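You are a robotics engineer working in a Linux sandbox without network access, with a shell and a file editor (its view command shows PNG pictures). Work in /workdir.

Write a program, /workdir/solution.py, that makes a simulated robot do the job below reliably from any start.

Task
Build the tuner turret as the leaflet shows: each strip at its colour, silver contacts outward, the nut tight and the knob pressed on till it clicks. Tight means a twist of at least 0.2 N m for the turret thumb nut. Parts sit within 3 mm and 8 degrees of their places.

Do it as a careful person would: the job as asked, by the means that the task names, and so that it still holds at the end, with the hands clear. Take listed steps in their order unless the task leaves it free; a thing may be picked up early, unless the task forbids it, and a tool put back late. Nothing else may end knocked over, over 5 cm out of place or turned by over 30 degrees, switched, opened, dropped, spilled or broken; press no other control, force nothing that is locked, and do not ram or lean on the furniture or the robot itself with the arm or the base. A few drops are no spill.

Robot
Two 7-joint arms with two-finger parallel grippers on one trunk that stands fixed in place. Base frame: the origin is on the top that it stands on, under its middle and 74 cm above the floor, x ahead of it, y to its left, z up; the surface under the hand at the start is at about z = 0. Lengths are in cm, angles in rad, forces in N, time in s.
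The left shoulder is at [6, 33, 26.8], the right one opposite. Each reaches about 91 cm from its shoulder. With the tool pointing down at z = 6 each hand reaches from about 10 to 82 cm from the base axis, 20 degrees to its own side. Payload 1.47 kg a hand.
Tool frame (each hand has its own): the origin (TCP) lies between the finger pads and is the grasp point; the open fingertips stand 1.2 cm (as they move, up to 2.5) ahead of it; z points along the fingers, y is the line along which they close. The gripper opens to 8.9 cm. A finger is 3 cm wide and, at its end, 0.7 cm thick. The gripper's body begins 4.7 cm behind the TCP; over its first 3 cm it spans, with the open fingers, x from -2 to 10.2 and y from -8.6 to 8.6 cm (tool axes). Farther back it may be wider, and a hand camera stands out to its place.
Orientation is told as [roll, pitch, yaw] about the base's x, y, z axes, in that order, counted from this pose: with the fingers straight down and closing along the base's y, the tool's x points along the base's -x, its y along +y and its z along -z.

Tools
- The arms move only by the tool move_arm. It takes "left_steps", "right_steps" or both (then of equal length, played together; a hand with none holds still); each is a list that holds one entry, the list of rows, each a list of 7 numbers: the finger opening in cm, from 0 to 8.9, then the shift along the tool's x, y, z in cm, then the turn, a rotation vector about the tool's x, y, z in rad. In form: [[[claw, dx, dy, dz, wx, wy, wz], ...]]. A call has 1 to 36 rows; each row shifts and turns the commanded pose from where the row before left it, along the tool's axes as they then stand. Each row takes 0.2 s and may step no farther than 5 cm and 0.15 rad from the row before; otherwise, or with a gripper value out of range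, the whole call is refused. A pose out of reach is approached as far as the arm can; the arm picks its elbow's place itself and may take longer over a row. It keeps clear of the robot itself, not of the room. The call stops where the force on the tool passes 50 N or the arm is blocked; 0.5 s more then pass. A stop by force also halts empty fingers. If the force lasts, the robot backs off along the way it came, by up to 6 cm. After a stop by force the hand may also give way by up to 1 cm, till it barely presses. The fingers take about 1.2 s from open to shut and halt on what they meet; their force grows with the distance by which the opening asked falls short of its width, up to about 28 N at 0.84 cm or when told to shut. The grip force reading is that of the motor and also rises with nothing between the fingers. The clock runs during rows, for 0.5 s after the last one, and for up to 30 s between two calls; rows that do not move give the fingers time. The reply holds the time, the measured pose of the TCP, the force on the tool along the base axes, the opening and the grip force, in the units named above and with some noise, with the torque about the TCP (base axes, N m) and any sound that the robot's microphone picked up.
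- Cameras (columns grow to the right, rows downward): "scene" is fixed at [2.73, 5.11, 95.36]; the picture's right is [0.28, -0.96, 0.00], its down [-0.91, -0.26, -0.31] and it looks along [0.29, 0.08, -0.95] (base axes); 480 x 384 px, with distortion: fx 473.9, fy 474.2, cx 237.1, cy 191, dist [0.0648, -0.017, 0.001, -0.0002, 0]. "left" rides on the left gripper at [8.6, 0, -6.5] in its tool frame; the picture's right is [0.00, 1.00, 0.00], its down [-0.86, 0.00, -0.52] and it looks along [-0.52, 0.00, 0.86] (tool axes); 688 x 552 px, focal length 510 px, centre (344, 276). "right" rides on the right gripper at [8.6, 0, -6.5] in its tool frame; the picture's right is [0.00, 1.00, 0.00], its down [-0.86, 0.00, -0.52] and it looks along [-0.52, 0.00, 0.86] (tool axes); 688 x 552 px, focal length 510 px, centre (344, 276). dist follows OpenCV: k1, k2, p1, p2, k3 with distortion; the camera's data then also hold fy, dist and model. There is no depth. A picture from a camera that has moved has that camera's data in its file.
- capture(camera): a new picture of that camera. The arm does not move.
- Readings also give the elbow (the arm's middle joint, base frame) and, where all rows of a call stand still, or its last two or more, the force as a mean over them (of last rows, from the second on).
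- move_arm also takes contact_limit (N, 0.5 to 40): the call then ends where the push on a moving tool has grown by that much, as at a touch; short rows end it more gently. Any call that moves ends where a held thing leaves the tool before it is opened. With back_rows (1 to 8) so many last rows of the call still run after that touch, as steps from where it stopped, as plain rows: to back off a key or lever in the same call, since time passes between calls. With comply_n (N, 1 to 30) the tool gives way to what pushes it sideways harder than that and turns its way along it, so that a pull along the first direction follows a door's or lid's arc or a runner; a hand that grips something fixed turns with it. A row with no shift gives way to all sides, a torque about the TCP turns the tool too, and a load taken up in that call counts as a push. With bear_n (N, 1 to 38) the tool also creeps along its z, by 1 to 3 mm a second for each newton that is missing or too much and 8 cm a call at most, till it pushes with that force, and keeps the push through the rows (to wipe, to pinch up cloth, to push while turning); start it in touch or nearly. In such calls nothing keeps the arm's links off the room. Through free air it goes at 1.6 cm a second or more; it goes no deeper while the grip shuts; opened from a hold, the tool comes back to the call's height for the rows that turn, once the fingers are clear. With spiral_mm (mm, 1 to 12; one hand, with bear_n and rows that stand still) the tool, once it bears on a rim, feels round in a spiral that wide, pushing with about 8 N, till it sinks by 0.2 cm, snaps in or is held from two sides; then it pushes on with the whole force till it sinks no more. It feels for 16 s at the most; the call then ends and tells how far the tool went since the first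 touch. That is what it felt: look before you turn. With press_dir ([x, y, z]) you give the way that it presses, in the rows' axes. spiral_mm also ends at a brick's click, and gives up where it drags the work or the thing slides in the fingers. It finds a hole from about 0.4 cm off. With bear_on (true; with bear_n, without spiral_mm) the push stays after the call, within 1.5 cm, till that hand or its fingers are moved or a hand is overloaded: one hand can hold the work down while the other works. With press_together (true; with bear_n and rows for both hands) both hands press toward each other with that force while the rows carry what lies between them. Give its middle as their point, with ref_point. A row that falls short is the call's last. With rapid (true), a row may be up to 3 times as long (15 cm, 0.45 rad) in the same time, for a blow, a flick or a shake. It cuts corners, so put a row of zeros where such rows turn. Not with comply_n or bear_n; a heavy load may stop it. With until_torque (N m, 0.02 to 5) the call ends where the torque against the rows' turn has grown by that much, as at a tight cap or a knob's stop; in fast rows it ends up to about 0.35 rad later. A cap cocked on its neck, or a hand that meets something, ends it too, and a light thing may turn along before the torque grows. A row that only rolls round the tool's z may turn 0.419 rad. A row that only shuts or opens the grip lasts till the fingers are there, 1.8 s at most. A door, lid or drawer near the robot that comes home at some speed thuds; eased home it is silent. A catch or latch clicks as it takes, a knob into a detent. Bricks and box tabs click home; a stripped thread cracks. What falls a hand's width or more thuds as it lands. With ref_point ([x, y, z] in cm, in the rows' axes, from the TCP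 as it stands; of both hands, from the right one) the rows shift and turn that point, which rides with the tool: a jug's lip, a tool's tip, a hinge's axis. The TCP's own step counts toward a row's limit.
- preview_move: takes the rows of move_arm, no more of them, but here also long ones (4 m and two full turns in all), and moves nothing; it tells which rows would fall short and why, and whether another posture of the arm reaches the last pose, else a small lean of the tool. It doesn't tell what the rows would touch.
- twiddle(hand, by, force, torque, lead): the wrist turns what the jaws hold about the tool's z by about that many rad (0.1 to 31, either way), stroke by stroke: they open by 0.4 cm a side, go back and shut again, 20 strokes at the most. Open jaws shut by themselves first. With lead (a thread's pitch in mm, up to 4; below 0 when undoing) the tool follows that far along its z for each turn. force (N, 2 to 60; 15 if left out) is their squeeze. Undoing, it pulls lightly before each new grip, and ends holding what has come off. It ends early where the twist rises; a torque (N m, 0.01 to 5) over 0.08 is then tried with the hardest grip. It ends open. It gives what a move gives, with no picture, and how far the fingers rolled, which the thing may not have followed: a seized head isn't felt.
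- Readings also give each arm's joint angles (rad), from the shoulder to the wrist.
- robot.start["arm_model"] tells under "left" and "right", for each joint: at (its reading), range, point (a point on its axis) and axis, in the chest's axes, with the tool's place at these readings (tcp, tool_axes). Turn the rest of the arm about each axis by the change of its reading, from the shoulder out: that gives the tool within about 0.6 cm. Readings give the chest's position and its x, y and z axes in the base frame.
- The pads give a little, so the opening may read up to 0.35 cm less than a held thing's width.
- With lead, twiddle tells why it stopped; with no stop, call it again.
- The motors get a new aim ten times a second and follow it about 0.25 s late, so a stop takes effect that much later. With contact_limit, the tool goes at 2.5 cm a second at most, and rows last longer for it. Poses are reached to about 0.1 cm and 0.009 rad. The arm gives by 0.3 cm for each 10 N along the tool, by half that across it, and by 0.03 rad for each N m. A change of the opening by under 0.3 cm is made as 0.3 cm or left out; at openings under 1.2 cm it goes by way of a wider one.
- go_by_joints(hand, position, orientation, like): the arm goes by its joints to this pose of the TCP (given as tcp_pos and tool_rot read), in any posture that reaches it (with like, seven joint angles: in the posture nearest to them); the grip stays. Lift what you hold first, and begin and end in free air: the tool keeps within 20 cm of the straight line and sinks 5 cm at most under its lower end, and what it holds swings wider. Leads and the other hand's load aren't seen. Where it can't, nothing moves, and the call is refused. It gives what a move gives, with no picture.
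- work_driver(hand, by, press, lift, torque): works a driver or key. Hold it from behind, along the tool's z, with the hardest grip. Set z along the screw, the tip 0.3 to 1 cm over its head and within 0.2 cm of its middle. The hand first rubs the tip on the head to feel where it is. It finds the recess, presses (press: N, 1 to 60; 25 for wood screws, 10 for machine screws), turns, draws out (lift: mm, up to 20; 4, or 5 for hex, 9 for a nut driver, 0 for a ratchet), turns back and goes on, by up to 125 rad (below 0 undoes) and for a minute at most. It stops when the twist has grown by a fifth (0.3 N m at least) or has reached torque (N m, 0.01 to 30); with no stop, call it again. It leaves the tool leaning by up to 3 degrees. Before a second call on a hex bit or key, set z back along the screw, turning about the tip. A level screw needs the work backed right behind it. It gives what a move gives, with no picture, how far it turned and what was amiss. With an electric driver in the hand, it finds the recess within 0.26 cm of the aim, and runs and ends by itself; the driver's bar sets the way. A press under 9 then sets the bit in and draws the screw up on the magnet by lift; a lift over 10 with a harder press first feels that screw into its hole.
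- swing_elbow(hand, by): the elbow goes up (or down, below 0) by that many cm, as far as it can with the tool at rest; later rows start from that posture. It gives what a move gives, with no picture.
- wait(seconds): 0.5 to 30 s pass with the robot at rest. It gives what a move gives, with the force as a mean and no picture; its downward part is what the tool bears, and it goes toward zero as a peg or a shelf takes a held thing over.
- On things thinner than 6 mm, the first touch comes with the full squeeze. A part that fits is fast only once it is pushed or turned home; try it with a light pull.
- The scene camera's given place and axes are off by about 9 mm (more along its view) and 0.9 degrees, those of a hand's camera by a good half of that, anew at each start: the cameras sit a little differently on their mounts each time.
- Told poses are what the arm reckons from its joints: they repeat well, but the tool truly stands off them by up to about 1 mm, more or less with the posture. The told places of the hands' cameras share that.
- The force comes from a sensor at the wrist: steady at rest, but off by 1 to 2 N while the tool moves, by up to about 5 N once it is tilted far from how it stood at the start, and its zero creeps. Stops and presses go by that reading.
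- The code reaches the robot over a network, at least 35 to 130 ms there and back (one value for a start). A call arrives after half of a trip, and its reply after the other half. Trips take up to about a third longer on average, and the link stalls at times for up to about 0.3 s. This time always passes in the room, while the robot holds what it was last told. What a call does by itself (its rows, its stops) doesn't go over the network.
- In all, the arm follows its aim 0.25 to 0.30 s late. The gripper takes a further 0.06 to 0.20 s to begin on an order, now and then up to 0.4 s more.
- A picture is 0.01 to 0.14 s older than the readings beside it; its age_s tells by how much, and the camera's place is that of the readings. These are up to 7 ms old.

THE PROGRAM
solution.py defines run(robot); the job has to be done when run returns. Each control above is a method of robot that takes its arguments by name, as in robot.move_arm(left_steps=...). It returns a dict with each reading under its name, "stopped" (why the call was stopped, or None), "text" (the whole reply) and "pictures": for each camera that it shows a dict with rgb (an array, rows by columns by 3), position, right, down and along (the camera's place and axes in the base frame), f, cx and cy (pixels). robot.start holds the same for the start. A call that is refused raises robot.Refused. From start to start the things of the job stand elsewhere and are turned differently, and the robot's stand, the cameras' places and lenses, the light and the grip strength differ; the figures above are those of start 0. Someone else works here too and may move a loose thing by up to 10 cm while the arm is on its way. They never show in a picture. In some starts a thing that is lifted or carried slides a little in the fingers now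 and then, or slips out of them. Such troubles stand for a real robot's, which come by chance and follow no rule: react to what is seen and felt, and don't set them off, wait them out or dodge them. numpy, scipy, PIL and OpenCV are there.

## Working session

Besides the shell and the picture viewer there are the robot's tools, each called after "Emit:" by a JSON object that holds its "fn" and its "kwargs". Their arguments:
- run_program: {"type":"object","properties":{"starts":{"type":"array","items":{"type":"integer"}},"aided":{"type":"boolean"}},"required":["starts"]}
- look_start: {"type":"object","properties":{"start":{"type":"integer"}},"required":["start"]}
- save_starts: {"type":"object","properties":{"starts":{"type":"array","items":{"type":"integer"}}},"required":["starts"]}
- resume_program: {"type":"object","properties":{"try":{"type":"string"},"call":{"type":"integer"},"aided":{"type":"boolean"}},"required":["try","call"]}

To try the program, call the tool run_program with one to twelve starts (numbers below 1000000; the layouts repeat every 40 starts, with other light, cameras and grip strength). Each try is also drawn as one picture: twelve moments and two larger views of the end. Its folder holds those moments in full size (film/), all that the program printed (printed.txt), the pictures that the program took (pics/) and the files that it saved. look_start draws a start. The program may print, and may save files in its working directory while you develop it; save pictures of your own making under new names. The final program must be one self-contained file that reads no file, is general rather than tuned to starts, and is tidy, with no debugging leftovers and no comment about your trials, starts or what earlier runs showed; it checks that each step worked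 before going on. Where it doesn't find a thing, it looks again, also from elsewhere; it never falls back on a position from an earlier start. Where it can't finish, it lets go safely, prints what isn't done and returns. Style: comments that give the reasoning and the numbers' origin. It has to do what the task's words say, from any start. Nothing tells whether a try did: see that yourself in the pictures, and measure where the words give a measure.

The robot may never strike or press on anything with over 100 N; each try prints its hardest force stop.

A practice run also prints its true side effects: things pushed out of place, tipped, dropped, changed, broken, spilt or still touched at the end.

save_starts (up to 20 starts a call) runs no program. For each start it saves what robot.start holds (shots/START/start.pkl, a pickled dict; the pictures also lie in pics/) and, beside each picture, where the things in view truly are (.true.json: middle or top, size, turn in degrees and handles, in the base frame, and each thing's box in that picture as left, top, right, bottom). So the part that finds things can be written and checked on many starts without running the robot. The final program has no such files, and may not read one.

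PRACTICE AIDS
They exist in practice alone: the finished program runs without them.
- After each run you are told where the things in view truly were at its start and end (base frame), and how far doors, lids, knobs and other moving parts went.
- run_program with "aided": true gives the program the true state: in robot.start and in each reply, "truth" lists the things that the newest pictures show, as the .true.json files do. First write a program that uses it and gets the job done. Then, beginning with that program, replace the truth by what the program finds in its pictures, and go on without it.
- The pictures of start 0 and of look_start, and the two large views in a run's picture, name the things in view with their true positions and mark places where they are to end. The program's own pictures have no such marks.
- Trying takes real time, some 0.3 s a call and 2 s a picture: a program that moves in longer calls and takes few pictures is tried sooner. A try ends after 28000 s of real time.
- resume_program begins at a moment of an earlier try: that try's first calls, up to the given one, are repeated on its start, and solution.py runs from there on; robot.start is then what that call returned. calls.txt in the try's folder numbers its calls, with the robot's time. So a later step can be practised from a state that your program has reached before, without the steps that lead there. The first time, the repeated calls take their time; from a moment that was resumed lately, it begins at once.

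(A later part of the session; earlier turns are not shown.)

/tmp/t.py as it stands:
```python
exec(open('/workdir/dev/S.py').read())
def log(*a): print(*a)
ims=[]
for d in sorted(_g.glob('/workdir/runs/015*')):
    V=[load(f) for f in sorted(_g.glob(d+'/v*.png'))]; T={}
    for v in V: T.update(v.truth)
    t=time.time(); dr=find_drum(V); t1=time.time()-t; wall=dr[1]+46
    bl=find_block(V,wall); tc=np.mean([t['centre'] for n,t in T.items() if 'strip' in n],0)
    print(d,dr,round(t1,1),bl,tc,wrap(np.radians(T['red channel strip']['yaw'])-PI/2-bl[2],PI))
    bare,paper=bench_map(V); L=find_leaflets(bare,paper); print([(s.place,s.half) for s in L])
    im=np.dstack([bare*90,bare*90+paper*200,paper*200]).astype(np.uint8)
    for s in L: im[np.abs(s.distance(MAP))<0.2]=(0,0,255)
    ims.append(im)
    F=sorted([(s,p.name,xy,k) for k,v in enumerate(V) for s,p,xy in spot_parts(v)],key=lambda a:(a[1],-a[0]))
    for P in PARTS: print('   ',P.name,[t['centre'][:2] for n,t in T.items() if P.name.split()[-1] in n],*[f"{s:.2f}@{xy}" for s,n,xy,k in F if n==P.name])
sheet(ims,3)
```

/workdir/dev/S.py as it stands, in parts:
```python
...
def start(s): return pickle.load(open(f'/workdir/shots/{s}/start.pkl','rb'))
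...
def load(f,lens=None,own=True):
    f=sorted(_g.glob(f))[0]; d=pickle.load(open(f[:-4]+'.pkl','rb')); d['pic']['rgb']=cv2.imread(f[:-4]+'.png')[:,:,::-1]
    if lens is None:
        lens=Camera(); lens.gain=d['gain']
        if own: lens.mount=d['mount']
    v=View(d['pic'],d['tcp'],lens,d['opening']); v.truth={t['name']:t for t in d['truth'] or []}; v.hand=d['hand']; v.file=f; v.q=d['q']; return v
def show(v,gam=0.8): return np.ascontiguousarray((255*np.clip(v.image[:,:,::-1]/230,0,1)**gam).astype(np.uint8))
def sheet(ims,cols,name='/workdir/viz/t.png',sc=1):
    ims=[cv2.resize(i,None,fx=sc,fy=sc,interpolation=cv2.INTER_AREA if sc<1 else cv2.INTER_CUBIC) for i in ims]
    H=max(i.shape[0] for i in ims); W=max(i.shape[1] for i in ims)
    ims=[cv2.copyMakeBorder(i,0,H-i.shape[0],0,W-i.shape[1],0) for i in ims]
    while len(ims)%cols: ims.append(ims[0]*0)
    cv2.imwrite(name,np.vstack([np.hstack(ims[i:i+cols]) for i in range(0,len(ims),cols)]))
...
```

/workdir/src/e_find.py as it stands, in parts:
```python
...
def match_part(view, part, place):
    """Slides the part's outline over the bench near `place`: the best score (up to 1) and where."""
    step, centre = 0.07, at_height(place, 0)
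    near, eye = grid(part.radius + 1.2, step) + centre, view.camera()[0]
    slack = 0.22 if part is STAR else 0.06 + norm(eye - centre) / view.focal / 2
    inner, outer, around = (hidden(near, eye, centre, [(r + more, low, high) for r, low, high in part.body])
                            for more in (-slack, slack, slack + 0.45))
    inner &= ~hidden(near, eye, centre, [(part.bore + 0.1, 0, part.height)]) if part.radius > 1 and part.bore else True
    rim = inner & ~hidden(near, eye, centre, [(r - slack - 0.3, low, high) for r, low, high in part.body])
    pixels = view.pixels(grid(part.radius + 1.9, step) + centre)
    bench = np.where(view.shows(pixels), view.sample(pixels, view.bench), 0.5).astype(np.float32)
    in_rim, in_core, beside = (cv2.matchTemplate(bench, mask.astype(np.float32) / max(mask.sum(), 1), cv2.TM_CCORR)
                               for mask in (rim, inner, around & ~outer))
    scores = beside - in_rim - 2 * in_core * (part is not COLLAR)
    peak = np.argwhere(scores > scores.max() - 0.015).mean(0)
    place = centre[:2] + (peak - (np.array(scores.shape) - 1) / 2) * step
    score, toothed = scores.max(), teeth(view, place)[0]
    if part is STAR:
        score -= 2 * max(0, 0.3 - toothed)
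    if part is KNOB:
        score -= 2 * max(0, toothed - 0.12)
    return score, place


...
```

```bash
cd /workdir && sed -i 's|cv2.matchTemplate(bench, mask.astype(np.float32) / max(mask.sum(), 1), cv2.TM_CCORR)|cv2.matchTemplate(bench, np.float32(mask / max(mask.sum(), 1)), cv2.TM_CCORR)|' src/e_find.py && time python /tmp/t.py
```

```text
drum score 1.4303802
block score 0.7638229370117188
/workdir/runs/015_start1 [23.    2.6   3.14] 3.0 [28.46 24.73  0.33] [28.07 25.09  3.9 ] 0.0050311107733227445
[(array([59.48, -4.61,  0.  ]), array([15., 22.]))]
    retaining plate [[2.8, -10.3]] 0.99@[  4.29 -10.27] 0.37@[22.86 28.81] 0.36@[26.97  6.32] 0.35@[19.01  6.34] 0.35@[26.41 18.14] 0.35@[26.62  6.44] 0.34@[31.2  31.37] 0.34@[27.26  7.06] 0.33@[34.81 20.74] 0.33@[27.26 -0.99] 0.33@[18.48  6.38] 0.33@[20.16 50.47] 0.32@[22.26 28.2 ] 0.32@[ 44.33 -20.07] 0.32@[19.23  7.06] 0.32@[35.2  21.06] 0.31@[ 2.77 -0.21] 0.31@[18.93 -1.67] 0.31@[31.8  31.48] 0.30@[ 8.44 29.06]
    detent star [[28.1, -10.7]] 0.65@[ 29.2  -10.82]
    nylon collar [[4.2, 9.3]] 1.00@[4.83 8.76] 0.99@[5.43 8.79] 0.99@[5.7  9.09] 0.61@[6.31 0.64] 0.59@[ 26.77 -32.73] 0.56@[ 20.59 -32.61] 0.54@[ 17.38 -39.7 ] 0.54@[16.99  8.5 ] 0.53@[16.43  8.53] 0.53@[17.23 -3.17] 0.53@[28.74  8.59] 0.52@[29.08  8.46] 0.52@[37.73 19.64] 0.52@[29.   -3.61] 0.51@[29.37  8.87] 0.51@[32.83 34.25] 0.51@[ 19.13 -30.51] 0.51@[25.04 15.46] 0.51@[ 18.31 -33.29] 0.51@[29.27 -3.18] 0.51@[32.4  33.97] 0.51@[ 41.84 -21.39] 0.51@[ 24.98 -36.76] 0.50@[20.39 29.67] 0.50@[37.34 19.56] 0.50@[19.66 29.51] 0.50@[16.9  -3.52] 0.50@[49.04 18.48] 0.49@[25.46 15.83] 0.49@[17.26  8.85] 0.49@[5.93 0.09] 0.49@[24.58 15.19] 0.46@[ 22.52 -12.27] 0.45@[ 12.35 -10.66] 0.45@[ 22.94 -13.69] 0.45@[ 13.18 -12.51] 0.45@[  6.25 -10.18] 0.44@[ 11.79 -12.45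] 0.44@[ 5.35 26.98] 0.43@[ 1.71 39.37] 0.43@[24.53 18.46] 0.43@[ 20.71 -39.46] 0.43@[ 50.5  -24.56] 0.42@[ 1.78 -4.3 ] 0.42@[3.49 5.37] 0.42@[ 28.18 -38.2 ] 0.41@[ 12.04 -11.4 ] 0.41@[45.61 -0.99] 0.40@[ 5.59 -1.25] 0.40@[10.66 36.74] 0.40@[28.83 -2.  ] 0.40@[28.83 -1.99] 0.40@[28.84 -2.04] 0.39@[ 27.48 -30.16] 0.39@[49.11 17.18] 0.39@[1.67 3.51] 0.39@[16.49 -1.94] 0.38@[ 30.37 -11.45] 0.38@[50.48 18.35] 0.38@[31.71 49.17] 0.38@[31.7  49.17] 0.38@[29.82 -9.61] 0.38@[  4.83 -12.48] 0.38@[45.43 -1.58] 0.38@[31.71 49.17] 0.37@[28.46 -9.59] 0.37@[24.87  8.5 ] 0.37@[ 1.68 48.86] 0.37@[ 1.71 48.87] 0.37@[16.91 48.29] 0.36@[ 28.42 -12.02] 0.36@[ 2.66 -9.37] 0.36@[21.61  9.49] 0.35@[ 20.69 -38.47] 0.35@[34.39 18.65] 0.35@[  2.79 -11.33] 0.34@[21.06  8.56] 0.34@[27.96 48.24] 0.34@[ 27.71 -37.06] 0.33@[ 6.34 -9.41] 0.33@[  6.39 -11.03] 0.32@[4.93 0.54]
    thumb nut [[21.1, -13.1]] 0.75@[ 22.39 -13.01] 0.65@[ 26.77 -30.7 ] 0.55@[ 12.61 -11.39] 0.53@[ 13.19 -11.95] 0.48@[37.13 19.93] 0.48@[28.25  8.11] 0.47@[16.96  8.06] 0.47@[17.69 -2.67] 0.47@[25.35 16.08] 0.47@[28.85  8.37] 0.47@[17.5   8.04] 0.46@[20.29 29.25] 0.46@[28.49 -3.11] 0.46@[28.84 -2.64] 0.46@[17.73  8.36] 0.45@[32.11 33.32] 0.45@[28.57  7.96] 0.45@[17.43 -3.  ] 0.45@[24.89 15.8 ] 0.44@[36.7  19.91] 0.44@[ 42.43 -21.07] 0.44@[25.8  16.46] 0.44@[32.62 33.53] 0.43@[49.49 17.89] 0.43@[3.33 4.81] 0.41@[21.02 29.33] 0.40@[ 6.   27.29] 0.40@[  4.5  -11.96] 0.39@[ 2.26 -3.76] 0.38@[10.8  35.93] 0.38@[ 5.43 -8.95] 0.36@[ 50.05 -23.83] 0.36@[ 2.21 38.57] 0.35@[25.24 18.  ] 0.34@[2.19 2.79] 0.34@[46.67  1.84] 0.32@[ 4.97 -9.04] 0.31@[17.87 48.84]
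    knob [] 0.83@[ 13.   -11.44] 0.58@[ 12.72 -11.65] 0.58@[ 29.23 -10.83] 0.54@[2.9  4.39] 0.45@[26.13 17.18] 0.44@[17.37  7.46] 0.42@[28.36 -2.09] 0.41@[36.17 20.13] 0.41@[25.16 16.33] 0.41@[18.19  7.75] 0.41@[27.72  7.51] 0.41@[20.89 28.91] 0.41@[28.09  7.38] 0.40@[36.53 20.31] 0.40@[32.4  32.84] 0.40@[31.87 32.7 ] 0.40@[25.72 16.77] 0.40@[17.89  7.43] 0.40@[28.  -2.6] 0.40@[28.37  7.78] 0.39@[18.16 -2.1 ] 0.39@[ 43.08 -20.77] 0.36@[3.49 1.71] 0.36@[ 4.31 -9.13] 0.36@[10.97 34.96] 0.35@[17.89 -2.47] 0.35@[49.44 14.85] 0.34@[21.66 29.21] 0.33@[ 2.99 -2.84] 0.32@[2.81 1.77] 0.32@[ 7.09 27.76]
drum score 1.2852972
block score 0.6675370788574219
/workdir/runs/015_start16 [22.2   3.    3.14] 2.1 [30.51 24.09  0.07] [29.62 23.49  3.9 ] 0.012406735412297643
[(array([55.41, -0.11,  0.  ]), array([15. , 22.5]))]
    retaining plate [[10.2, -1.3]] 1.00@[10.32 -0.76] 0.98@[10.08 -1.65] 0.35@[24.93 30.04] 0.35@[43.29 19.32] 0.35@[35.1  30.15] 0.35@[18.04  6.81] 0.34@[25.87 18.06] 0.34@[26.72  8.11] 0.34@[26.53  6.72] 0.34@[26.85  6.78] 0.34@[18.26  6.91] 0.33@[ 43.33 -18.34] 0.32@[35.74 18.75] 0.32@[43.63 19.19] 0.32@[25.23 28.99] 0.32@[35.99 18.13] 0.32@[26.15 17.26] 0.31@[26.6  -0.46] 0.30@[17.87 -1.81]
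    detent star [[39.7, -26.1]] 0.49@[ 19.43 -20.04]
    nylon collar [[27.3, -8.2]] 0.98@[27.77 -7.91] 0.57@[ 23.98 -37.55] 0.55@[ 17.79 -30.83] 0.54@[ 19.55 -33.01] 0.54@[ 25.94 -33.5 ] 0.53@[28.69  8.89] 0.53@[16.06 -2.57] 0.53@[23.88 15.73] 0.53@[1.67 6.49] 0.52@[16.04  9.  ] 0.52@[28.71 -2.67] 0.52@[ 16.3  -40.63] 0.52@[28.95  8.94] 0.52@[16.25  9.05] 0.52@[37.85 16.79] 0.51@[23.   30.92] 0.51@[28.57 -3.81] 0.51@[ 19.24 -33.69] 0.51@[ 16.73 -33.63] 0.51@[ 41.47 -25.98] 0.51@[36.49 32.95] 0.50@[28.84  9.86] 0.50@[ 41.12 -19.98] 0.50@[24.16 15.3 ] 0.50@[24.29 16.6 ] 0.50@[ 39.12 -26.67] 0.49@[22.76 31.27] 0.49@[41.46 21.27] 0.49@[38.11 16.27] 0.49@[18.2  -8.49] 0.48@[5.29 1.07] 0.48@[16.18  9.96] 0.48@[41.2  21.16] 0.48@[15.87 -3.68] 0.47@[ 1.26 -6.53] 0.46@[ 27.33 -39.33] 0.46@[19.77 -6.5 ] 0.45@[18.55 -7.62] 0.45@[10.86 37.07] 0.44@[12.72 -1.01] 0.44@[ 20.33 -20.82] 0.44@[19.29 -7.79] 0.44@[ 8.28 -0.76] 0.44@[ 1.44 40.97] 0.43@[ 5.74 27.77] 0.43@[ 26.71 -30.71] 0.43@[4.72 0.3 ] 0.42@[24.01 18.36] 0.42@[36.84 32.11] 0.42@[ 18.5  -19.33] 0.41@[ 1.67 -3.4 ] 0.41@[ 50.5  -21.94] 0.41@[40.98 -9.67] 0.41@[24.5  32.17] 0.40@[24.11  8.97] 0.40@[ 18.62 -20.44] 0.39@[12.26  0.64] 0.39@[8.86 0.46] 0.39@[8.76 0.29] 0.39@[16.18 -0.94] 0.39@[ 25.16 -39.58] 0.38@[50.46 22.13] 0.38@[31.48 50.58] 0.38@[31.52 50.58] 0.38@[31.5  50.58] 0.38@[ 8.64 -2.99] 0.38@[41.42 15.76] 0.38@[41.17  1.77] 0.38@[1.34 3.99] 0.38@[ 27.23 -38.27] 0.37@[20.63 10.95] 0.37@[24.65 49.97] 0.37@[17.9  50.07] 0.36@[ 19.51 -38.89] 0.36@[ 8.44 -1.9 ] 0.35@[8.73 0.32] 0.35@[21.22  8.99] 0.34@[12.55 -1.8 ] 0.34@[10.83 -3.08] 0.33@[12.41 -1.78] 0.33@[22.93 10.74] 0.32@[11.92 -0.07] 0.32@[4.32 0.71] 0.31@[11.33  0.66]
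    thumb nut [[19.0, -7.5]] 0.88@[18.97 -8.37] 0.80@[19.16 -7.08] 0.50@[ 8.91 -0.4 ] 0.49@[ 19.96 -20.38] 0.49@[ 25.97 -31.2 ] 0.48@[36.17 32.33] 0.48@[37.31 17.22] 0.48@[28.34  9.41] 0.47@[28.45  8.46] 0.47@[16.75  8.58] 0.47@[28.22 -2.18] 0.47@[16.55  8.52] 0.46@[28.11 -3.31] 0.46@[37.62 16.72] 0.46@[24.35 16.28] 0.46@[24.69 17.13] 0.46@[23.57 30.5 ] 0.46@[16.55 -2.07] 0.45@[16.7   9.47] 0.45@[28.18  8.38] 0.45@[16.36 -3.17] 0.44@[41.95 20.78] 0.44@[ 40.59 -25.86] 0.44@[24.66 15.8 ] 0.43@[36.32 31.78] 0.42@[ 41.63 -19.54] 0.42@[41.7  20.74] 0.41@[ 0.83 -6.1 ] 0.41@[ 9.11 -0.04] 0.41@[11.57  0.55] 0.41@[10.87 36.06] 0.39@[11.49 -2.82] 0.39@[ 9.72 -2.45] 0.39@[23.29 30.87] 0.39@[11.92 -0.53] 0.38@[ 2.17 -2.51] 0.37@[ 6.61 28.27] 0.36@[ 25.91 -33.03] 0.33@[1.99 3.06] 0.33@[41.55 -7.5 ] 0.31@[18.81 50.6 ] 0.31@[4.09 0.14]
    knob [] 0.98@[ 19.42 -20.05] 0.46@[36.02 31.35] 0.44@[17.15  7.96] 0.44@[37.13 17.16] 0.43@[17.09  8.82] 0.42@[35.8  31.65] 0.42@[36.87 17.73] 0.41@[27.98  7.89] 0.41@[24.08 30.  ] 0.41@[16.92  7.91] 0.41@[27.67  7.8 ] 0.40@[27.71 -1.57] 0.40@[24.83 16.88] 0.40@[27.84  8.79] 0.40@[25.16 16.2 ] 0.39@[16.98 -1.49] 0.38@[42.57 20.21] 0.37@[ 42.26 -19.2 ] 0.37@[42.3  20.36] 0.36@[ 26.11 -38.82] 0.35@[16.8  -2.65] 0.34@[ 18.43 -39.86] 0.33@[ 0.52 -5.46] 0.32@[23.84 30.54] 0.31@[19.78 51.1 ] 0.31@[25.17 17.68] 0.31@[10.64  0.37] 0.31@[3.13 0.44] 0.31@[ 25.94 -31.76] 0.31@[ 7.85 29.2 ]
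drum score 0.8369079
block score 0.772314453125
/workdir/runs/015_start2 [27.   27.8   3.14] 2.3 [26.01 44.78 -0.07] [26.6  45.34  3.9 ] 0.0019587150927007357
[(array([65.53, 26.85,  0.  ]), array([15.  , 22.25])), (array([ 48.  , -44.75,   0.  ]), array([15.  , 16.25]))]
    retaining plate [[34.9, 13.1]] 0.88@[35.37 12.96] 0.75@[ 30.43 -21.24] 0.38@[21.46 41.04] 0.36@[ 29.11 -30.29] 0.36@[31.25 40.28] 0.35@[ 22.87 -30.32] 0.33@[21.67 50.44] 0.33@[31.75 32.6 ] 0.33@[22.52 31.26] 0.33@[23.28 32.62] 0.33@[30.61 31.26] 0.33@[31.72 24.07] 0.32@[30.13 38.7 ] 0.30@[ 7.48 35.13] 0.30@[20.8  39.45] 0.30@[ 8.96 32.41]
    detent star [[44.0, 38.7]] 0.44@[44.8  38.95] 0.42@[25.19  7.61] 0.36@[25.23  8.16]
    nylon collar [[38.4, 29.7]] 0.99@[37.99 29.04] 0.99@[39.17 29.91] 0.72@[ 29.18 -12.03] 0.72@[ 21.38 -15.3 ] 0.57@[31.18 -8.05] 0.55@[ 21.   -21.05] 0.55@[ 24.88 -15.18] 0.54@[ 25.06 -13.99] 0.54@[ 20.76 -28.13] 0.53@[20.43 33.4 ] 0.53@[ 31.19 -28.13] 0.53@[ 23.72 -20.81] 0.53@[ 23.61 -22.7 ] 0.53@[50.51 26.32] 0.53@[32.67 33.42] 0.52@[33.68 21.88] 0.52@[45.54 38.02] 0.52@[1.79 5.74] 0.52@[21.16 21.96] 0.51@[ 48.21 -14.84] 0.51@[49.74  7.73] 0.51@[19.82 52.65] 0.51@[52.8  48.09] 0.51@[20.43 21.21] 0.51@[21.19 34.43] 0.51@[43.57 39.24] 0.51@[32.68 21.2 ] 0.50@[ 31.56 -14.63] 0.50@[32.   36.58] 0.50@[18.64 37.6 ] 0.50@[33.77 34.4 ] 0.50@[ 31.88 -12.06] 0.49@[4.69 0.9 ] 0.48@[ 4.82 21.05] 0.48@[40.45 73.41] 0.48@[32.82 37.99] 0.46@[24.18  7.65] 0.46@[19.69 39.01] 0.46@[10.66 36.89] 0.46@[26.31  7.75] 0.45@[ 5.84 21.48] 0.44@[ 9.46 28.17] 0.44@[ 4.09 37.79] 0.44@[ 5.45 27.43] 0.44@[42.94 39.32] 0.44@[ 1.5  -6.54] 0.43@[31.52 -5.63] 0.43@[ 1.74 -3.86] 0.42@[33.22 51.67] 0.42@[24.04  8.  ] 0.42@[20.3  52.07] 0.42@[ 4.36 -0.55] 0.42@[25.17  9.2 ] 0.41@[21.59 -7.11] 0.41@[ 50.66 -14.79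] 0.41@[18.73 73.45] 0.40@[25.98  8.61] 0.38@[ 31.8 -19.4] 0.38@[52.59 46.34] 0.38@[25.1  -7.41] 0.38@[22.59 -8.65] 0.38@[ 28.25 -20.78] 0.38@[ 29.97 -23.19] 0.38@[ 8.43 73.45] 0.38@[24.43 -5.66] 0.37@[22.75 -5.3 ] 0.37@[ 4.12 -1.15] 0.37@[50.63 16.29] 0.36@[34.9  15.36] 0.35@[34.25 10.75] 0.35@[ 31.39 -23.16] 0.34@[33.09 11.9 ] 0.34@[33.36 14.46] 0.34@[36.07 10.7 ] 0.34@[28.62 35.03] 0.34@[37.46 13.94] 0.34@[2.51 3.25] 0.33@[37.51 12.19]
    thumb nut [[5.3, 21.5]] 0.94@[ 5.3  21.64] 0.52@[25.25  8.3 ] 0.49@[50.17  8.26] 0.47@[ 30.71 -28.6 ] 0.47@[21.69 33.97] 0.47@[ 21.25 -28.62] 0.46@[33.23 22.36] 0.46@[24.54  7.83] 0.46@[53.27 47.58] 0.46@[24.63  7.79] 0.46@[20.95 21.68] 0.46@[20.93 32.9 ] 0.46@[ 28.85 -20.58] 0.45@[20.29 52.12] 0.45@[21.69 22.43] 0.45@[32.18 21.68] 0.45@[ 48.72 -15.31] 0.45@[33.25 33.95] 0.45@[32.15 32.93] 0.45@[32.48 38.55] 0.44@[31.55 37.11] 0.44@[20.04 39.56] 0.44@[19.18 38.07] 0.44@[ 1.44 -5.9 ] 0.42@[32.58 51.48] 0.41@[ 9.5  28.96] 0.41@[10.7 35.9] 0.38@[44.61 38.32] 0.38@[ 4.86 37.42] 0.37@[23.8  -8.14] 0.37@[ 6.3  27.92] 0.36@[37.09 13.05] 0.35@[ 2.31 -2.89] 0.35@[36.3  11.48] 0.33@[34.39 11.31] 0.33@[34.22 14.53] 0.32@[1.88 4.92] 0.30@[10.26 73.94]
    knob [[24.8, 7.8]] 1.00@[25.17  7.61] 0.91@[25.23  8.13] 0.50@[ 23.79 -14.43] 0.48@[ 31.48 -13.36] 0.45@[ 49.37 -15.86] 0.44@[32.19 51.07] 0.44@[20.42 40.13] 0.42@[ 1.06 -5.37] 0.42@[31.15 37.56] 0.41@[32.14 39.17] 0.41@[ 30.25 -29.18] 0.41@[31.71 32.37] 0.41@[ 21.71 -29.22] 0.41@[19.66 38.44] 0.41@[21.42 32.34] 0.41@[32.83 33.33] 0.40@[22.16 33.33] 0.40@[32.77 22.96] 0.40@[31.74 22.42] 0.40@[20.68 51.6 ] 0.39@[21.4  22.42] 0.39@[53.69 47.05] 0.39@[22.17 23.01] 0.37@[2.25 1.96] 0.35@[23.49 -6.7 ] 0.33@[ 6.02 36.83] 0.31@[ 9.62 30.27] 0.30@[10.63 34.39]
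drum score 1.4079369
block score 0.6727565002441406
/workdir/runs/015_start20 [22.2   3.4   3.14] 2.0 [25.44 23.34 -0.2 ] [25.11 23.67  3.9 ] -0.011738749754718558
[(array([58.25,  1.41,  0.  ]), array([15., 22.]))]
    retaining plate [[29.6, -17.4]] 0.88@[ 29.4  -17.05] 0.39@[ 48.7  -18.07] 0.35@[17.66  7.45] 0.35@[26.39  6.77] 0.34@[18.5   6.72] 0.33@[26.06  7.38] 0.33@[18.99 20.47] 0.33@[25.98  8.49] 0.33@[21.86 29.27] 0.33@[28.66 18.43] 0.32@[30.82 27.59] 0.32@[26.04 -1.13] 0.32@[25.91 -0.12] 0.32@[28.66 16.98] 0.31@[43.61 18.29] 0.30@[17.41  8.58] 0.30@[19.74 18.72]
    detent star [[34.8, 2.4]] 1.00@[34.92  2.65] 0.73@[34.8  3.1] 0.42@[ 32.17 -24.71]
    nylon collar [[11.0, -3.3]] 1.00@[10.54 -3.12] 1.00@[10.3  -2.44] 0.99@[10.29 -2.43] 0.57@[ 15.5 -40.1] 0.56@[ 18.85 -32.81] 0.55@[ 25.23 -32.94] 0.54@[ 23.34 -36.96] 0.53@[28.01 -2.32] 0.53@[15.39 -2.22] 0.53@[ 18.21 -30.62] 0.53@[16.6  18.79] 0.53@[28.1  10.27] 0.52@[15.67  9.62] 0.52@[28.28  9.5 ] 0.52@[28.44  8.94] 0.52@[30.18 15.88] 0.52@[11.72 -3.31] 0.52@[16.56  8.87] 0.51@[20.32 31.74] 0.51@[28.13 -3.  ] 0.51@[29.81 16.64] 0.51@[ 16.27 -33.25] 0.51@[20.38 -7.64] 0.51@[41.67 21.07] 0.51@[4.17 1.6 ] 0.50@[17.35 17.2 ] 0.50@[35.73  3.7 ] 0.49@[15.43 10.4 ] 0.49@[33.19 29.26] 0.49@[ 46.8  -19.91] 0.49@[30.27 14.71] 0.48@[15.56 -2.93] 0.48@[10.71 37.21] 0.48@[41.17 20.04] 0.48@[20.8  -6.93] 0.47@[ 0.89 -5.9 ] 0.47@[34.    1.77] 0.46@[33.56  3.01] 0.46@[19.84 -8.37] 0.46@[ 18.95 -39.92] 0.43@[ 26.72 -38.45] 0.43@[ 1.77 39.3 ] 0.43@[33.51 31.11] 0.43@[50.56 22.72] 0.43@[ 32.98 -23.86] 0.43@[30.29 18.56] 0.43@[1.21 6.34] 0.43@[ 5.93 28.38] 0.42@[34.04  3.57] 0.41@[ 1.49 -2.69] 0.40@[4.2  0.95] 0.40@[28.52 -2.4 ] 0.40@[28.52 -2.44] 0.40@[28.52 -2.39] 0.40@[20.9  34.57] 0.40@[ 32.54 -25.68] 0.40@[ 50.31 -20.35] 0.39@[44.62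 -3.04] 0.39@[44.03  1.82] 0.38@[16.9  19.41] 0.38@[31.8  48.52] 0.38@[1.72 4.07] 0.38@[18.25 51.03] 0.38@[ 1.74 48.31] 0.38@[ 1.76 48.32] 0.38@[ 1.75 48.31] 0.37@[ 2.97 -2.09] 0.37@[ 25.73 -29.89] 0.37@[ 26.62 -37.67] 0.37@[19.81 11.33] 0.37@[23.87  9.57] 0.36@[ 26.97 -17.42] 0.36@[19.86  9.63] 0.36@[ 31.19 -15.41] 0.36@[ 29.82 -14.64] 0.35@[ 31.68 -17.71] 0.35@[ 18.76 -38.28] 0.34@[ 27.88 -18.95] 0.34@[22.94 50.91] 0.34@[ 27.76 -15.24] 0.34@[ 30.13 -19.26] 0.32@[5.16 0.86] 0.32@[ 25.94 -39.38]
    thumb nut [[20.6, -8.3]] 0.79@[20.28 -7.64] 0.53@[ 25.3 -30.7] 0.50@[ 32.11 -24.46] 0.50@[ 32.01 -24.49] 0.49@[20.11 -8.32] 0.48@[27.65 -2.51] 0.48@[32.63 28.91] 0.47@[27.54 -1.84] 0.47@[27.98  8.44] 0.47@[27.64  9.76] 0.47@[16.15  9.12] 0.47@[27.79  9.  ] 0.46@[29.85 16.48] 0.46@[15.89 -1.76] 0.46@[17.19 19.16] 0.46@[29.45 17.23] 0.45@[16.07 -2.42] 0.45@[ 0.58 -5.4 ] 0.45@[20.71 31.18] 0.45@[17.95 17.6 ] 0.45@[17.04  8.36] 0.45@[42.23 20.71] 0.44@[15.89  9.89] 0.44@[29.91 15.3 ] 0.43@[ 47.26 -19.46] 0.42@[20.59 33.94] 0.42@[41.73 19.64] 0.38@[10.64 35.9 ] 0.36@[ 2.11 -1.29] 0.36@[32.89 31.03] 0.35@[50.14 22.03] 0.35@[ 6.96 29.12] 0.34@[ 31.04 -16.06] 0.34@[ 25.23 -32.5 ] 0.34@[ 31.06 -17.77] 0.33@[ 30.06 -18.7 ] 0.33@[44.94 -1.31] 0.33@[ 30.4  -15.38] 0.33@[ 28.96 -18.8 ] 0.33@[19.29 51.61] 0.32@[ 27.6  -17.65] 0.32@[35.25  2.31] 0.31@[ 28.36 -15.48]
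    knob [] 0.99@[ 32.15 -24.69] 0.46@[20.73 33.33] 0.44@[34.87  2.7 ] 0.44@[42.89 20.34] 0.43@[32.34 30.84] 0.43@[17.43  7.79] 0.43@[32.11 28.48] 0.42@[29.57 15.77] 0.42@[27.25  8.45] 0.42@[29.5  17.13] 0.42@[16.36  9.22] 0.42@[16.55  8.54] 0.41@[18.49 17.92] 0.41@[26.98 -1.24] 0.41@[27.49  7.86] 0.41@[17.69 19.64] 0.40@[21.04 30.57] 0.39@[27.14 -2.  ] 0.39@[ 0.09 -4.89] 0.39@[ 47.8  -19.05] 0.39@[27.11  9.13] 0.39@[16.31 -1.15] 0.38@[42.4  19.17] 0.37@[16.53 -1.88] 0.35@[29.06 17.84] 0.31@[ 30.44 -16.19] 0.30@[ 30.34 -17.9 ]
drum score 1.4252106
block score 0.7442898559570312
/workdir/runs/015_start26 [27.2   7.6   3.14] 1.9 [26.13 26.48 -0.06] [25.75 26.62  3.9 ] -0.007732385918154616
[(array([66.76, 27.28,  0.  ]), array([15.  , 49.25]))]
    retaining plate [[35.2, -11.1]] 1.00@[ 35.15 -11.59] 0.36@[31.34 31.94] 0.36@[30.86 11.54] 0.35@[22.79 11.53] 0.35@[23.45 11.45] 0.33@[20.26 21.47] 0.33@[21.59 31.99] 0.33@[30.86  3.39] 0.32@[29.58 20.88] 0.32@[30.98  3.58] 0.30@[22.75  3.42]
    detent star [[25.1, -16.8]] 0.44@[ 25.12 -17.2 ] 0.38@[ 17.26 -15.2 ]
    nylon collar [[41.6, 14.0]] 1.00@[41.4  13.49] 0.64@[ 30.67 -28.39] 0.59@[ 28.88 -32.43] 0.57@[31.41 18.45] 0.56@[ 21.21 -35.57] 0.54@[20.69 13.67] 0.53@[32.86 13.72] 0.53@[33.07  1.43] 0.53@[21.39 13.59] 0.53@[20.86  1.48] 0.52@[31.48 18.61] 0.52@[18.13 19.49] 0.52@[19.72 34.27] 0.52@[20.69  1.4 ] 0.52@[1.78 4.92] 0.51@[20.9  13.52] 0.51@[ 49.66 -18.95] 0.50@[15.16  6.91] 0.50@[15.16  6.92] 0.49@[32.9   1.46] 0.49@[15.16  6.95] 0.49@[15.95  7.23] 0.49@[15.81  6.01] 0.49@[15.29  6.98] 0.48@[14.79  7.21] 0.48@[14.93  6.85] 0.48@[14.85  7.13] 0.48@[15.1   6.59] 0.48@[ 18.17 -15.2 ] 0.47@[20.25 35.39] 0.47@[31.59 34.64] 0.46@[ 21.41 -28.01] 0.46@[ 1.61 -6.52] 0.46@[16.07  7.31] 0.46@[10.15 36.07] 0.45@[18.71 19.1 ] 0.45@[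 21.62 -40.47] 0.44@[ 5.09 26.83] 0.44@[18.74 18.92] 0.44@[ 16.58 -14.36] 0.44@[ 17.49 -16.28] 0.43@[ 24.62 -35.33] 0.43@[ 1.74 -4.54] 0.43@[ 1.47 26.96] 0.43@[ 1.46 38.1 ] 0.42@[33.32 33.57] 0.42@[ 3.97 -2.07] 0.41@[32.42 18.08] 0.41@[ 16.5  -14.15] 0.41@[ 30.16 -34.49] 0.41@[ 23.88 -26.27] 0.41@[ 24.09 -28.7 ] 0.41@[ 31.95 -40.47] 0.40@[21.43  3.45] 0.39@[33.97  3.44] 0.39@[33.97  3.46] 0.39@[21.43  3.42] 0.39@[21.43  3.39] 0.39@[ 1.39 54.33] 0.39@[ 1.44 54.33] 0.39@[50.65 -4.28] 0.39@[ 1.45 54.33] 0.39@[50.71 -2.52] 0.38@[ 28.06 -40.67] 0.38@[51.95 15.86] 0.38@[31.51 13.63] 0.38@[31.44 54.59] 0.38@[31.52 13.63] 0.38@[31.46 13.63] 0.38@[26.34 14.97] 0.38@[ 4.09 -0.4 ] 0.38@[ 24.45 -18.5 ] 0.37@[ 26.26 -16.19] 0.37@[2.87 2.71] 0.37@[24.86 13.71] 0.37@[ 24.12 -16.1 ] 0.37@[34.28 -9.42] 0.37@[51.46  9.64] 0.36@[ 35.24 -13.92] 0.36@[25.82 18.03] 0.36@[ 26.05 -18.31] 0.36@[ 34.33 -13.78] 0.36@[ 4.25 -1.55] 0.35@[1.17 3.38] 0.35@[35.57 -9.36] 0.35@[ 32.93 -10.67] 0.35@[ 23.64 -33.62] 0.34@[50.87 -0.05] 0.34@[ 37.28 -11.44] 0.33@[ 50.22 -11.25] 0.32@[ 31.36 -32.48] 0.31@[19.25 53.46] 0.31@[29.57 13.65]
    thumb nut [[15.5, 7.3]] 0.99@[15.43  6.79] 0.98@[15.18  6.75] 0.92@[15.87  6.49] 0.57@[ 50.17 -18.54] 0.51@[ 16.91 -14.83] 0.50@[ 16.75 -14.65] 0.49@[21.31  1.98] 0.48@[18.63 19.92] 0.48@[21.88 13.11] 0.47@[31.04 19.09] 0.46@[ 1.23 -6.1 ] 0.46@[21.38 13.04] 0.46@[21.22  1.92] 0.46@[32.57  1.93] 0.46@[21.18 13.14] 0.45@[20.16 33.77] 0.45@[31.93 18.43] 0.45@[32.38  1.95] 0.44@[32.37 13.16] 0.40@[31.66 33.93] 0.40@[10.18 35.17] 0.39@[19.29 19.3 ] 0.38@[32.83 33.3 ] 0.37@[ 5.92 27.31] 0.37@[ 2.27 -3.66] 0.36@[20.15 34.71] 0.35@[ 34.97 -13.35] 0.34@[34.76 -9.84] 0.34@[1.9  4.14] 0.33@[ 24.78 -18.03] 0.33@[ 36.67 -11.08] 0.33@[52.21 12.27] 0.32@[ 28.72 -40.55] 0.32@[ 25.85 -16.55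] 0.32@[ 33.51 -10.9 ]
    knob [] 0.92@[ 17.26 -15.2 ] 0.70@[ 17.02 -15.16] 0.56@[ 25.11 -17.22] 0.45@[31.44 33.27] 0.44@[31.55 18.94] 0.43@[32.35 33.01] 0.43@[22.35 12.53] 0.42@[20.12 34.05] 0.42@[30.6  19.72] 0.42@[ 0.77 -5.55] 0.41@[32.13  2.53] 0.41@[19.8  19.58] 0.41@[19.1  20.48] 0.41@[21.85 12.32] 0.41@[31.94  2.36] 0.40@[21.68 12.58] 0.40@[20.57 33.15] 0.40@[31.94 12.63] 0.39@[21.82  2.53] 0.37@[ 23.54 -34.77] 0.37@[21.69  2.36] 0.36@[ 22.41 -27.8 ] 0.36@[ 30.39 -40.52] 0.36@[52.95 14.75] 0.32@[1.9  1.89] 0.32@[ 36.2  -11.13] 0.31@[30.56 12.51] 0.31@[ 34.2  -10.91] 0.31@[10.17 33.76]
drum score 0.9396433
block score 0.7791984558105469
/workdir/runs/015_start35 [27.2  28.2   3.14] 1.8 [17.76 49.17  0.04] [17.66 48.78  3.9 ] 0.007401505512979245
[(array([ 61.71, -38.51,   0.  ]), array([15., 25.])), (array([62.63, 28.04,  0.  ]), array([15.  , 22.25]))]
    retaining plate [[34.2, 44.6]] 0.98@[34.43 44.9 ] 0.61@[ 30.32 -20.45] 0.37@[ 22.92 -29.41] 0.36@[ 28.96 -29.49] 0.35@[ 0.52 -3.59] 0.35@[12.68 43.42] 0.35@[22.12 43.85] 0.33@[23.66 32.93] 0.33@[31.29 32.05] 0.33@[22.79 44.73] 0.33@[31.92 32.92] 0.32@[12.14 54.61] 0.32@[23.13 32.16] 0.32@[21.61 55.06] 0.32@[31.84 24.61] 0.31@[ 9.23 31.94]
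    detent star [[40.6, 33.7]] 0.98@[41.52 34.34] 0.41@[32.1  16.46]
    nylon collar [[19.5, 16.1]] 1.00@[19.98 17.07] 0.99@[20.  16.6] 0.99@[19.55 16.31] 0.72@[ 21.48 -14.54] 0.68@[ 29.2  -11.37] 0.62@[31.11 -7.3 ] 0.56@[ 21.6  -19.61] 0.54@[39.84 34.61] 0.54@[ 21.04 -21.17] 0.53@[ 20.85 -27.22] 0.53@[24.38 41.93] 0.53@[21.47 22.49] 0.53@[23.67 57.13] 0.53@[47.27 48.27] 0.53@[ 31.04 -27.31] 0.52@[21.06 34.3 ] 0.52@[33.3  34.21] 0.52@[33.83 22.43] 0.51@[20.99 22.07] 0.51@[ 22.22 -22.33] 0.51@[49.33  7.46] 0.51@[ 48.08 -14.2 ] 0.50@[24.93 42.66] 0.50@[ 24.65 -12.68] 0.50@[33.23 21.98] 0.50@[21.6  34.77] 0.50@[ 24.08 -14.95] 0.50@[10.87 41.3 ] 0.50@[32.77 45.35] 0.49@[33.97 34.72] 0.49@[1.84 6.56] 0.49@[10.12 56.53] 0.49@[18.95  9.38] 0.48@[19.34  7.78] 0.48@[19.2   7.86] 0.48@[18.93  7.97] 0.47@[18.78  8.24] 0.47@[18.9   8.32] 0.47@[36.43 43.46] 0.46@[40.56 35.02] 0.46@[ 30.69 -13.73] 0.46@[10.94 37.44] 0.46@[31.02 16.58] 0.45@[19.05  8.45] 0.45@[ 2.26 -5.35] 0.44@[ 5.79 27.97] 0.43@[ 4.48 -0.29] 0.43@[21.79 -6.38] 0.42@[ 32.45 -12.92] 0.42@[ 3.66 38.53] 0.42@[ 1.63 -3.28] 0.41@[ 9.15 28.54] 0.41@[ 32.25 -21.09] 0.41@[31.32 17.32] 0.41@[40.24 33.97] 0.40@[32.96 15.72] 0.40@[ 50.49 -14.25] 0.40@[ 50.5  -14.25] 0.39@[47.43 43.86] 0.39@[30.53 -4.87] 0.39@[ 50.46 -14.26] 0.39@[32.76 17.9 ] 0.39@[ 32.19 -19.53] 0.39@[21.85 -7.13] 0.39@[ 28.23 -19.87] 0.38@[49.04 17.36] 0.38@[25.06 -6.91] 0.38@[48.03 25.05] 0.38@[24.52 -4.99] 0.38@[22.68 -7.92] 0.38@[4.43 2.41] 0.37@[11.14 74.97] 0.37@[13.43 42.04] 0.37@[48.43 36.94] 0.37@[31.54 17.23] 0.36@[35.31 47.07] 0.36@[32.14 44.01] 0.34@[48.03 26.42] 0.34@[28.84 35.36] 0.34@[35.47 42.93] 0.34@[36.59 44.37] 0.33@[36.44 45.87] 0.32@[18.09 74.99] 0.32@[18.08 75.  ]
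    thumb nut [[18.3, 7.9]] 0.97@[18.66  8.89] 0.87@[18.7   8.34] 0.59@[31.06 16.48] 0.52@[2.1  5.73] 0.51@[49.84  7.94] 0.50@[32.   17.13] 0.48@[ 48.52 -14.68] 0.47@[21.5  33.83] 0.47@[24.44 43.13] 0.47@[23.87 42.42] 0.46@[21.98 22.98] 0.46@[23.23 56.63] 0.46@[31.97 16.57] 0.46@[ 30.57 -27.77] 0.46@[32.05 16.38] 0.46@[ 21.36 -27.71] 0.46@[32.82 33.73] 0.46@[33.35 22.91] 0.46@[33.45 34.24] 0.45@[22.09 34.27] 0.45@[ 30.41 -18.65] 0.45@[21.49 22.6 ] 0.45@[10.63 56.03] 0.44@[32.76 22.48] 0.44@[ 2.   -4.86] 0.44@[11.33 41.83] 0.43@[47.83 47.77] 0.43@[33.42 44.6 ] 0.42@[48.56 25.92] 0.40@[ 4.33 38.24] 0.40@[10.97 36.5 ] 0.40@[35.12 43.59] 0.39@[ 9.27 29.26] 0.38@[41.27 34.33] 0.37@[22.37 -6.92] 0.37@[ 6.61 28.47] 0.37@[3.73 2.52] 0.36@[34.73 43.18] 0.36@[22.52 -5.58] 0.36@[ 2.17 -2.5 ] 0.35@[40.2  33.62] 0.34@[48.97 36.2 ] 0.33@[47.91 44.76] 0.33@[ 3.8  -0.78] 0.32@[36.08 44.59] 0.32@[49.58 16.37] 0.32@[24.56 -6.64] 0.32@[14.35 42.63] 0.31@[32.69 45.49] 0.31@[13.24 75.5 ]
    knob [] 1.00@[32.1  16.43] 0.78@[32.12 16.82] 0.54@[41.42 34.15] 0.50@[ 23.85 -13.73] 0.47@[ 49.17 -15.22] 0.45@[ 31.42 -12.66] 0.44@[ 1.55 -4.33] 0.43@[23.37 -6.27] 0.42@[31.54 16.19] 0.42@[11.13 55.63] 0.41@[32.38 33.17] 0.41@[21.99 33.24] 0.41@[21.95 23.28] 0.41@[32.33 23.22] 0.41@[22.55 33.66] 0.41@[32.98 33.65] 0.40@[22.67 56.17] 0.40@[23.9  43.69] 0.40@[ 30.07 -28.37] 0.40@[ 21.82 -28.31] 0.40@[32.9 23.5] 0.40@[23.27 42.86] 0.39@[11.8  42.33] 0.38@[22.5  23.57] 0.37@[2.8  2.85] 0.35@[48.45 47.26] 0.34@[ 9.49 30.17] 0.33@[ 2.57 -1.62] 0.32@[ 5.28 37.84] 0.31@[ 7.81 29.27] 0.31@[10.97 35.02]
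real	0m38.346s
user	0m37.633s
sys	0m1.083s
```

View /workdir/viz/t.png

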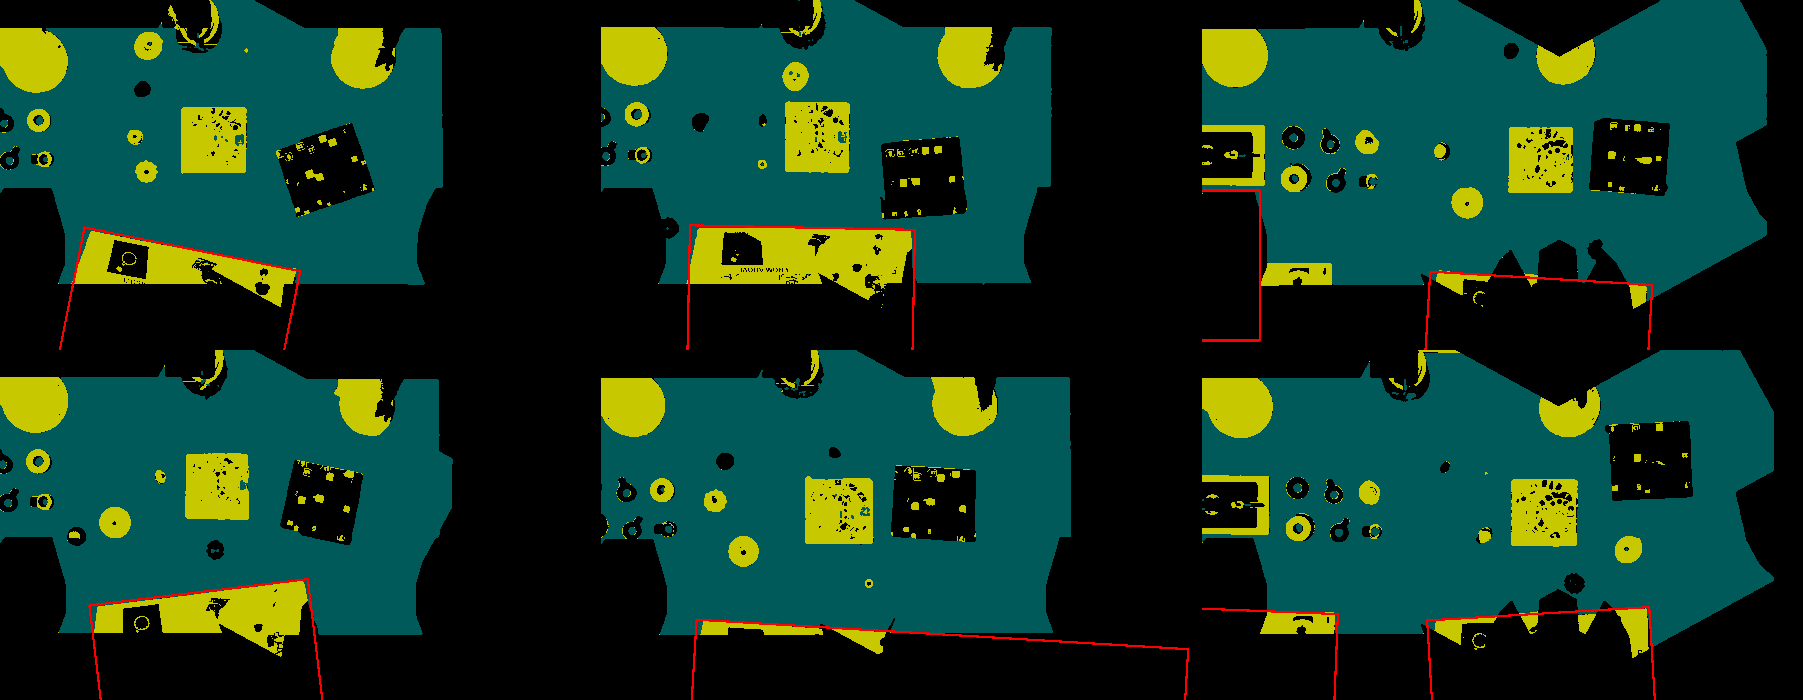

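```bash
cd /workdir && cat > /tmp/t2.py <<'E'
exec(open('/workdir/dev/S.py').read())
ims=[]
for d in ['2','26']:
    V=[load(f) for f in sorted(_g.glob('/workdir/runs/015_start'+d+'/v*.png'))]
    ims+=[show(v) for v in V]
sheet(ims,3,'/workdir/viz/t2.png',0.8)
E
python /tmp/t2.py
```

```text
(no output)
```

View /workdir/viz/t2.png

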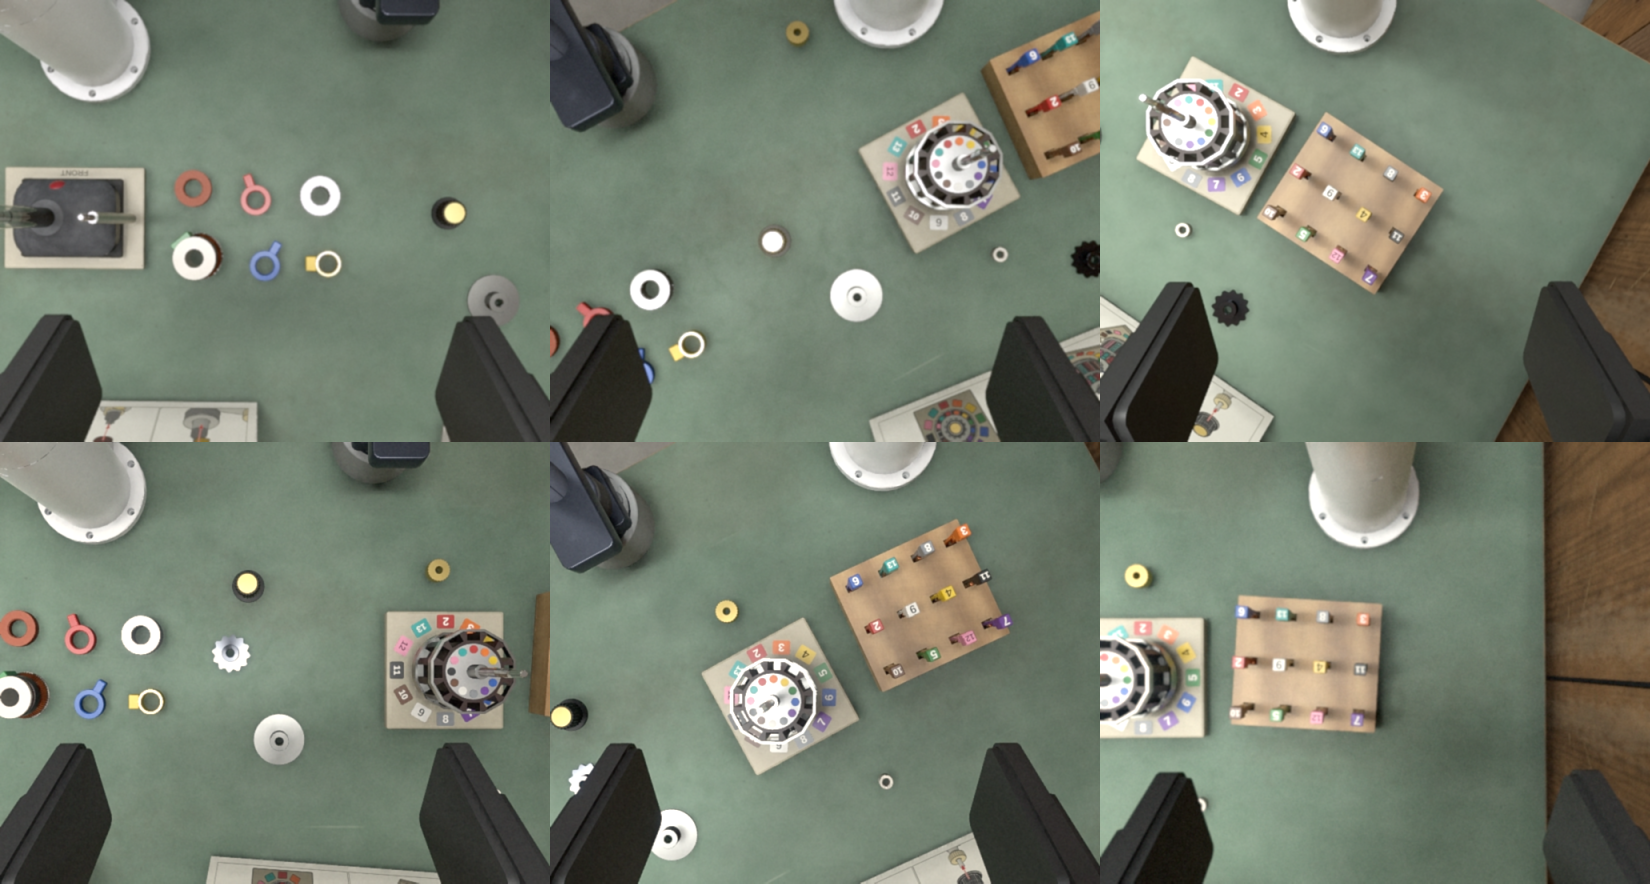

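```bash
cd /workdir && cat > /tmp/t2.py <<'E'
exec(open('/workdir/dev/S.py').read())
ims=[]
for s in [2,35]:
    st=start(s)
    for c in ['scene','right']:
        ims.append(cv2.resize(np.ascontiguousarray(st['pictures'][c]['rgb'][:,:,::-1]),(688,552)))
        print(s,c,st['pictures'][c]['position'],st['pictures'][c]['along'])
sheet(ims,2,'/workdir/viz/t2.png',1)
import json
for f in _g.glob('/workdir/shots/2/**/*.true.json',recursive=True):
    d=json.load(open(f)); print(f,[ (t['name']) for t in (d if isinstance(d,list) else d.get('things',d))][:30])
E
python /tmp/t2.py
```

```text
2 scene [15.78 59.32 93.45] [ 0.17 -0.34 -0.93]
2 right [37.15  7.65 33.08] [ 0.52 -0.   -0.85]
35 scene [ 6.15 42.16 98.74] [ 0.15 -0.08 -0.99]
35 right [30.37  4.17 34.26] [ 0.52  0.   -0.85]
/workdir/shots/2/pics/000_scene.true.json ['red channel strip', 'orange channel strip', 'yellow channel strip', 'green channel strip', 'blue channel strip', 'purple channel strip', 'grey channel strip', 'white channel strip', 'brown channel strip', 'black channel strip', 'pink channel strip', 'teal channel strip', 'retaining plate', 'detent star', 'nylon collar', 'channel knob']
/workdir/shots/2/pics/000_right.true.json ['red channel strip', 'orange channel strip', 'yellow channel strip', 'green channel strip', 'blue channel strip', 'purple channel strip', 'grey channel strip', 'white channel strip', 'brown channel strip', 'black channel strip', 'pink channel strip', 'teal channel strip', 'retaining plate', 'detent star', 'nylon collar', 'channel knob']
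/workdir/shots/2/pics/000_left.true.json ['red channel strip', 'orange channel strip', 'yellow channel strip', 'green channel strip', 'blue channel strip', 'purple channel strip', 'grey channel strip', 'white channel strip', 'brown channel strip', 'black channel strip', 'pink channel strip', 'teal channel strip', 'retaining plate', 'detent star', 'nylon collar', 'channel knob']
```

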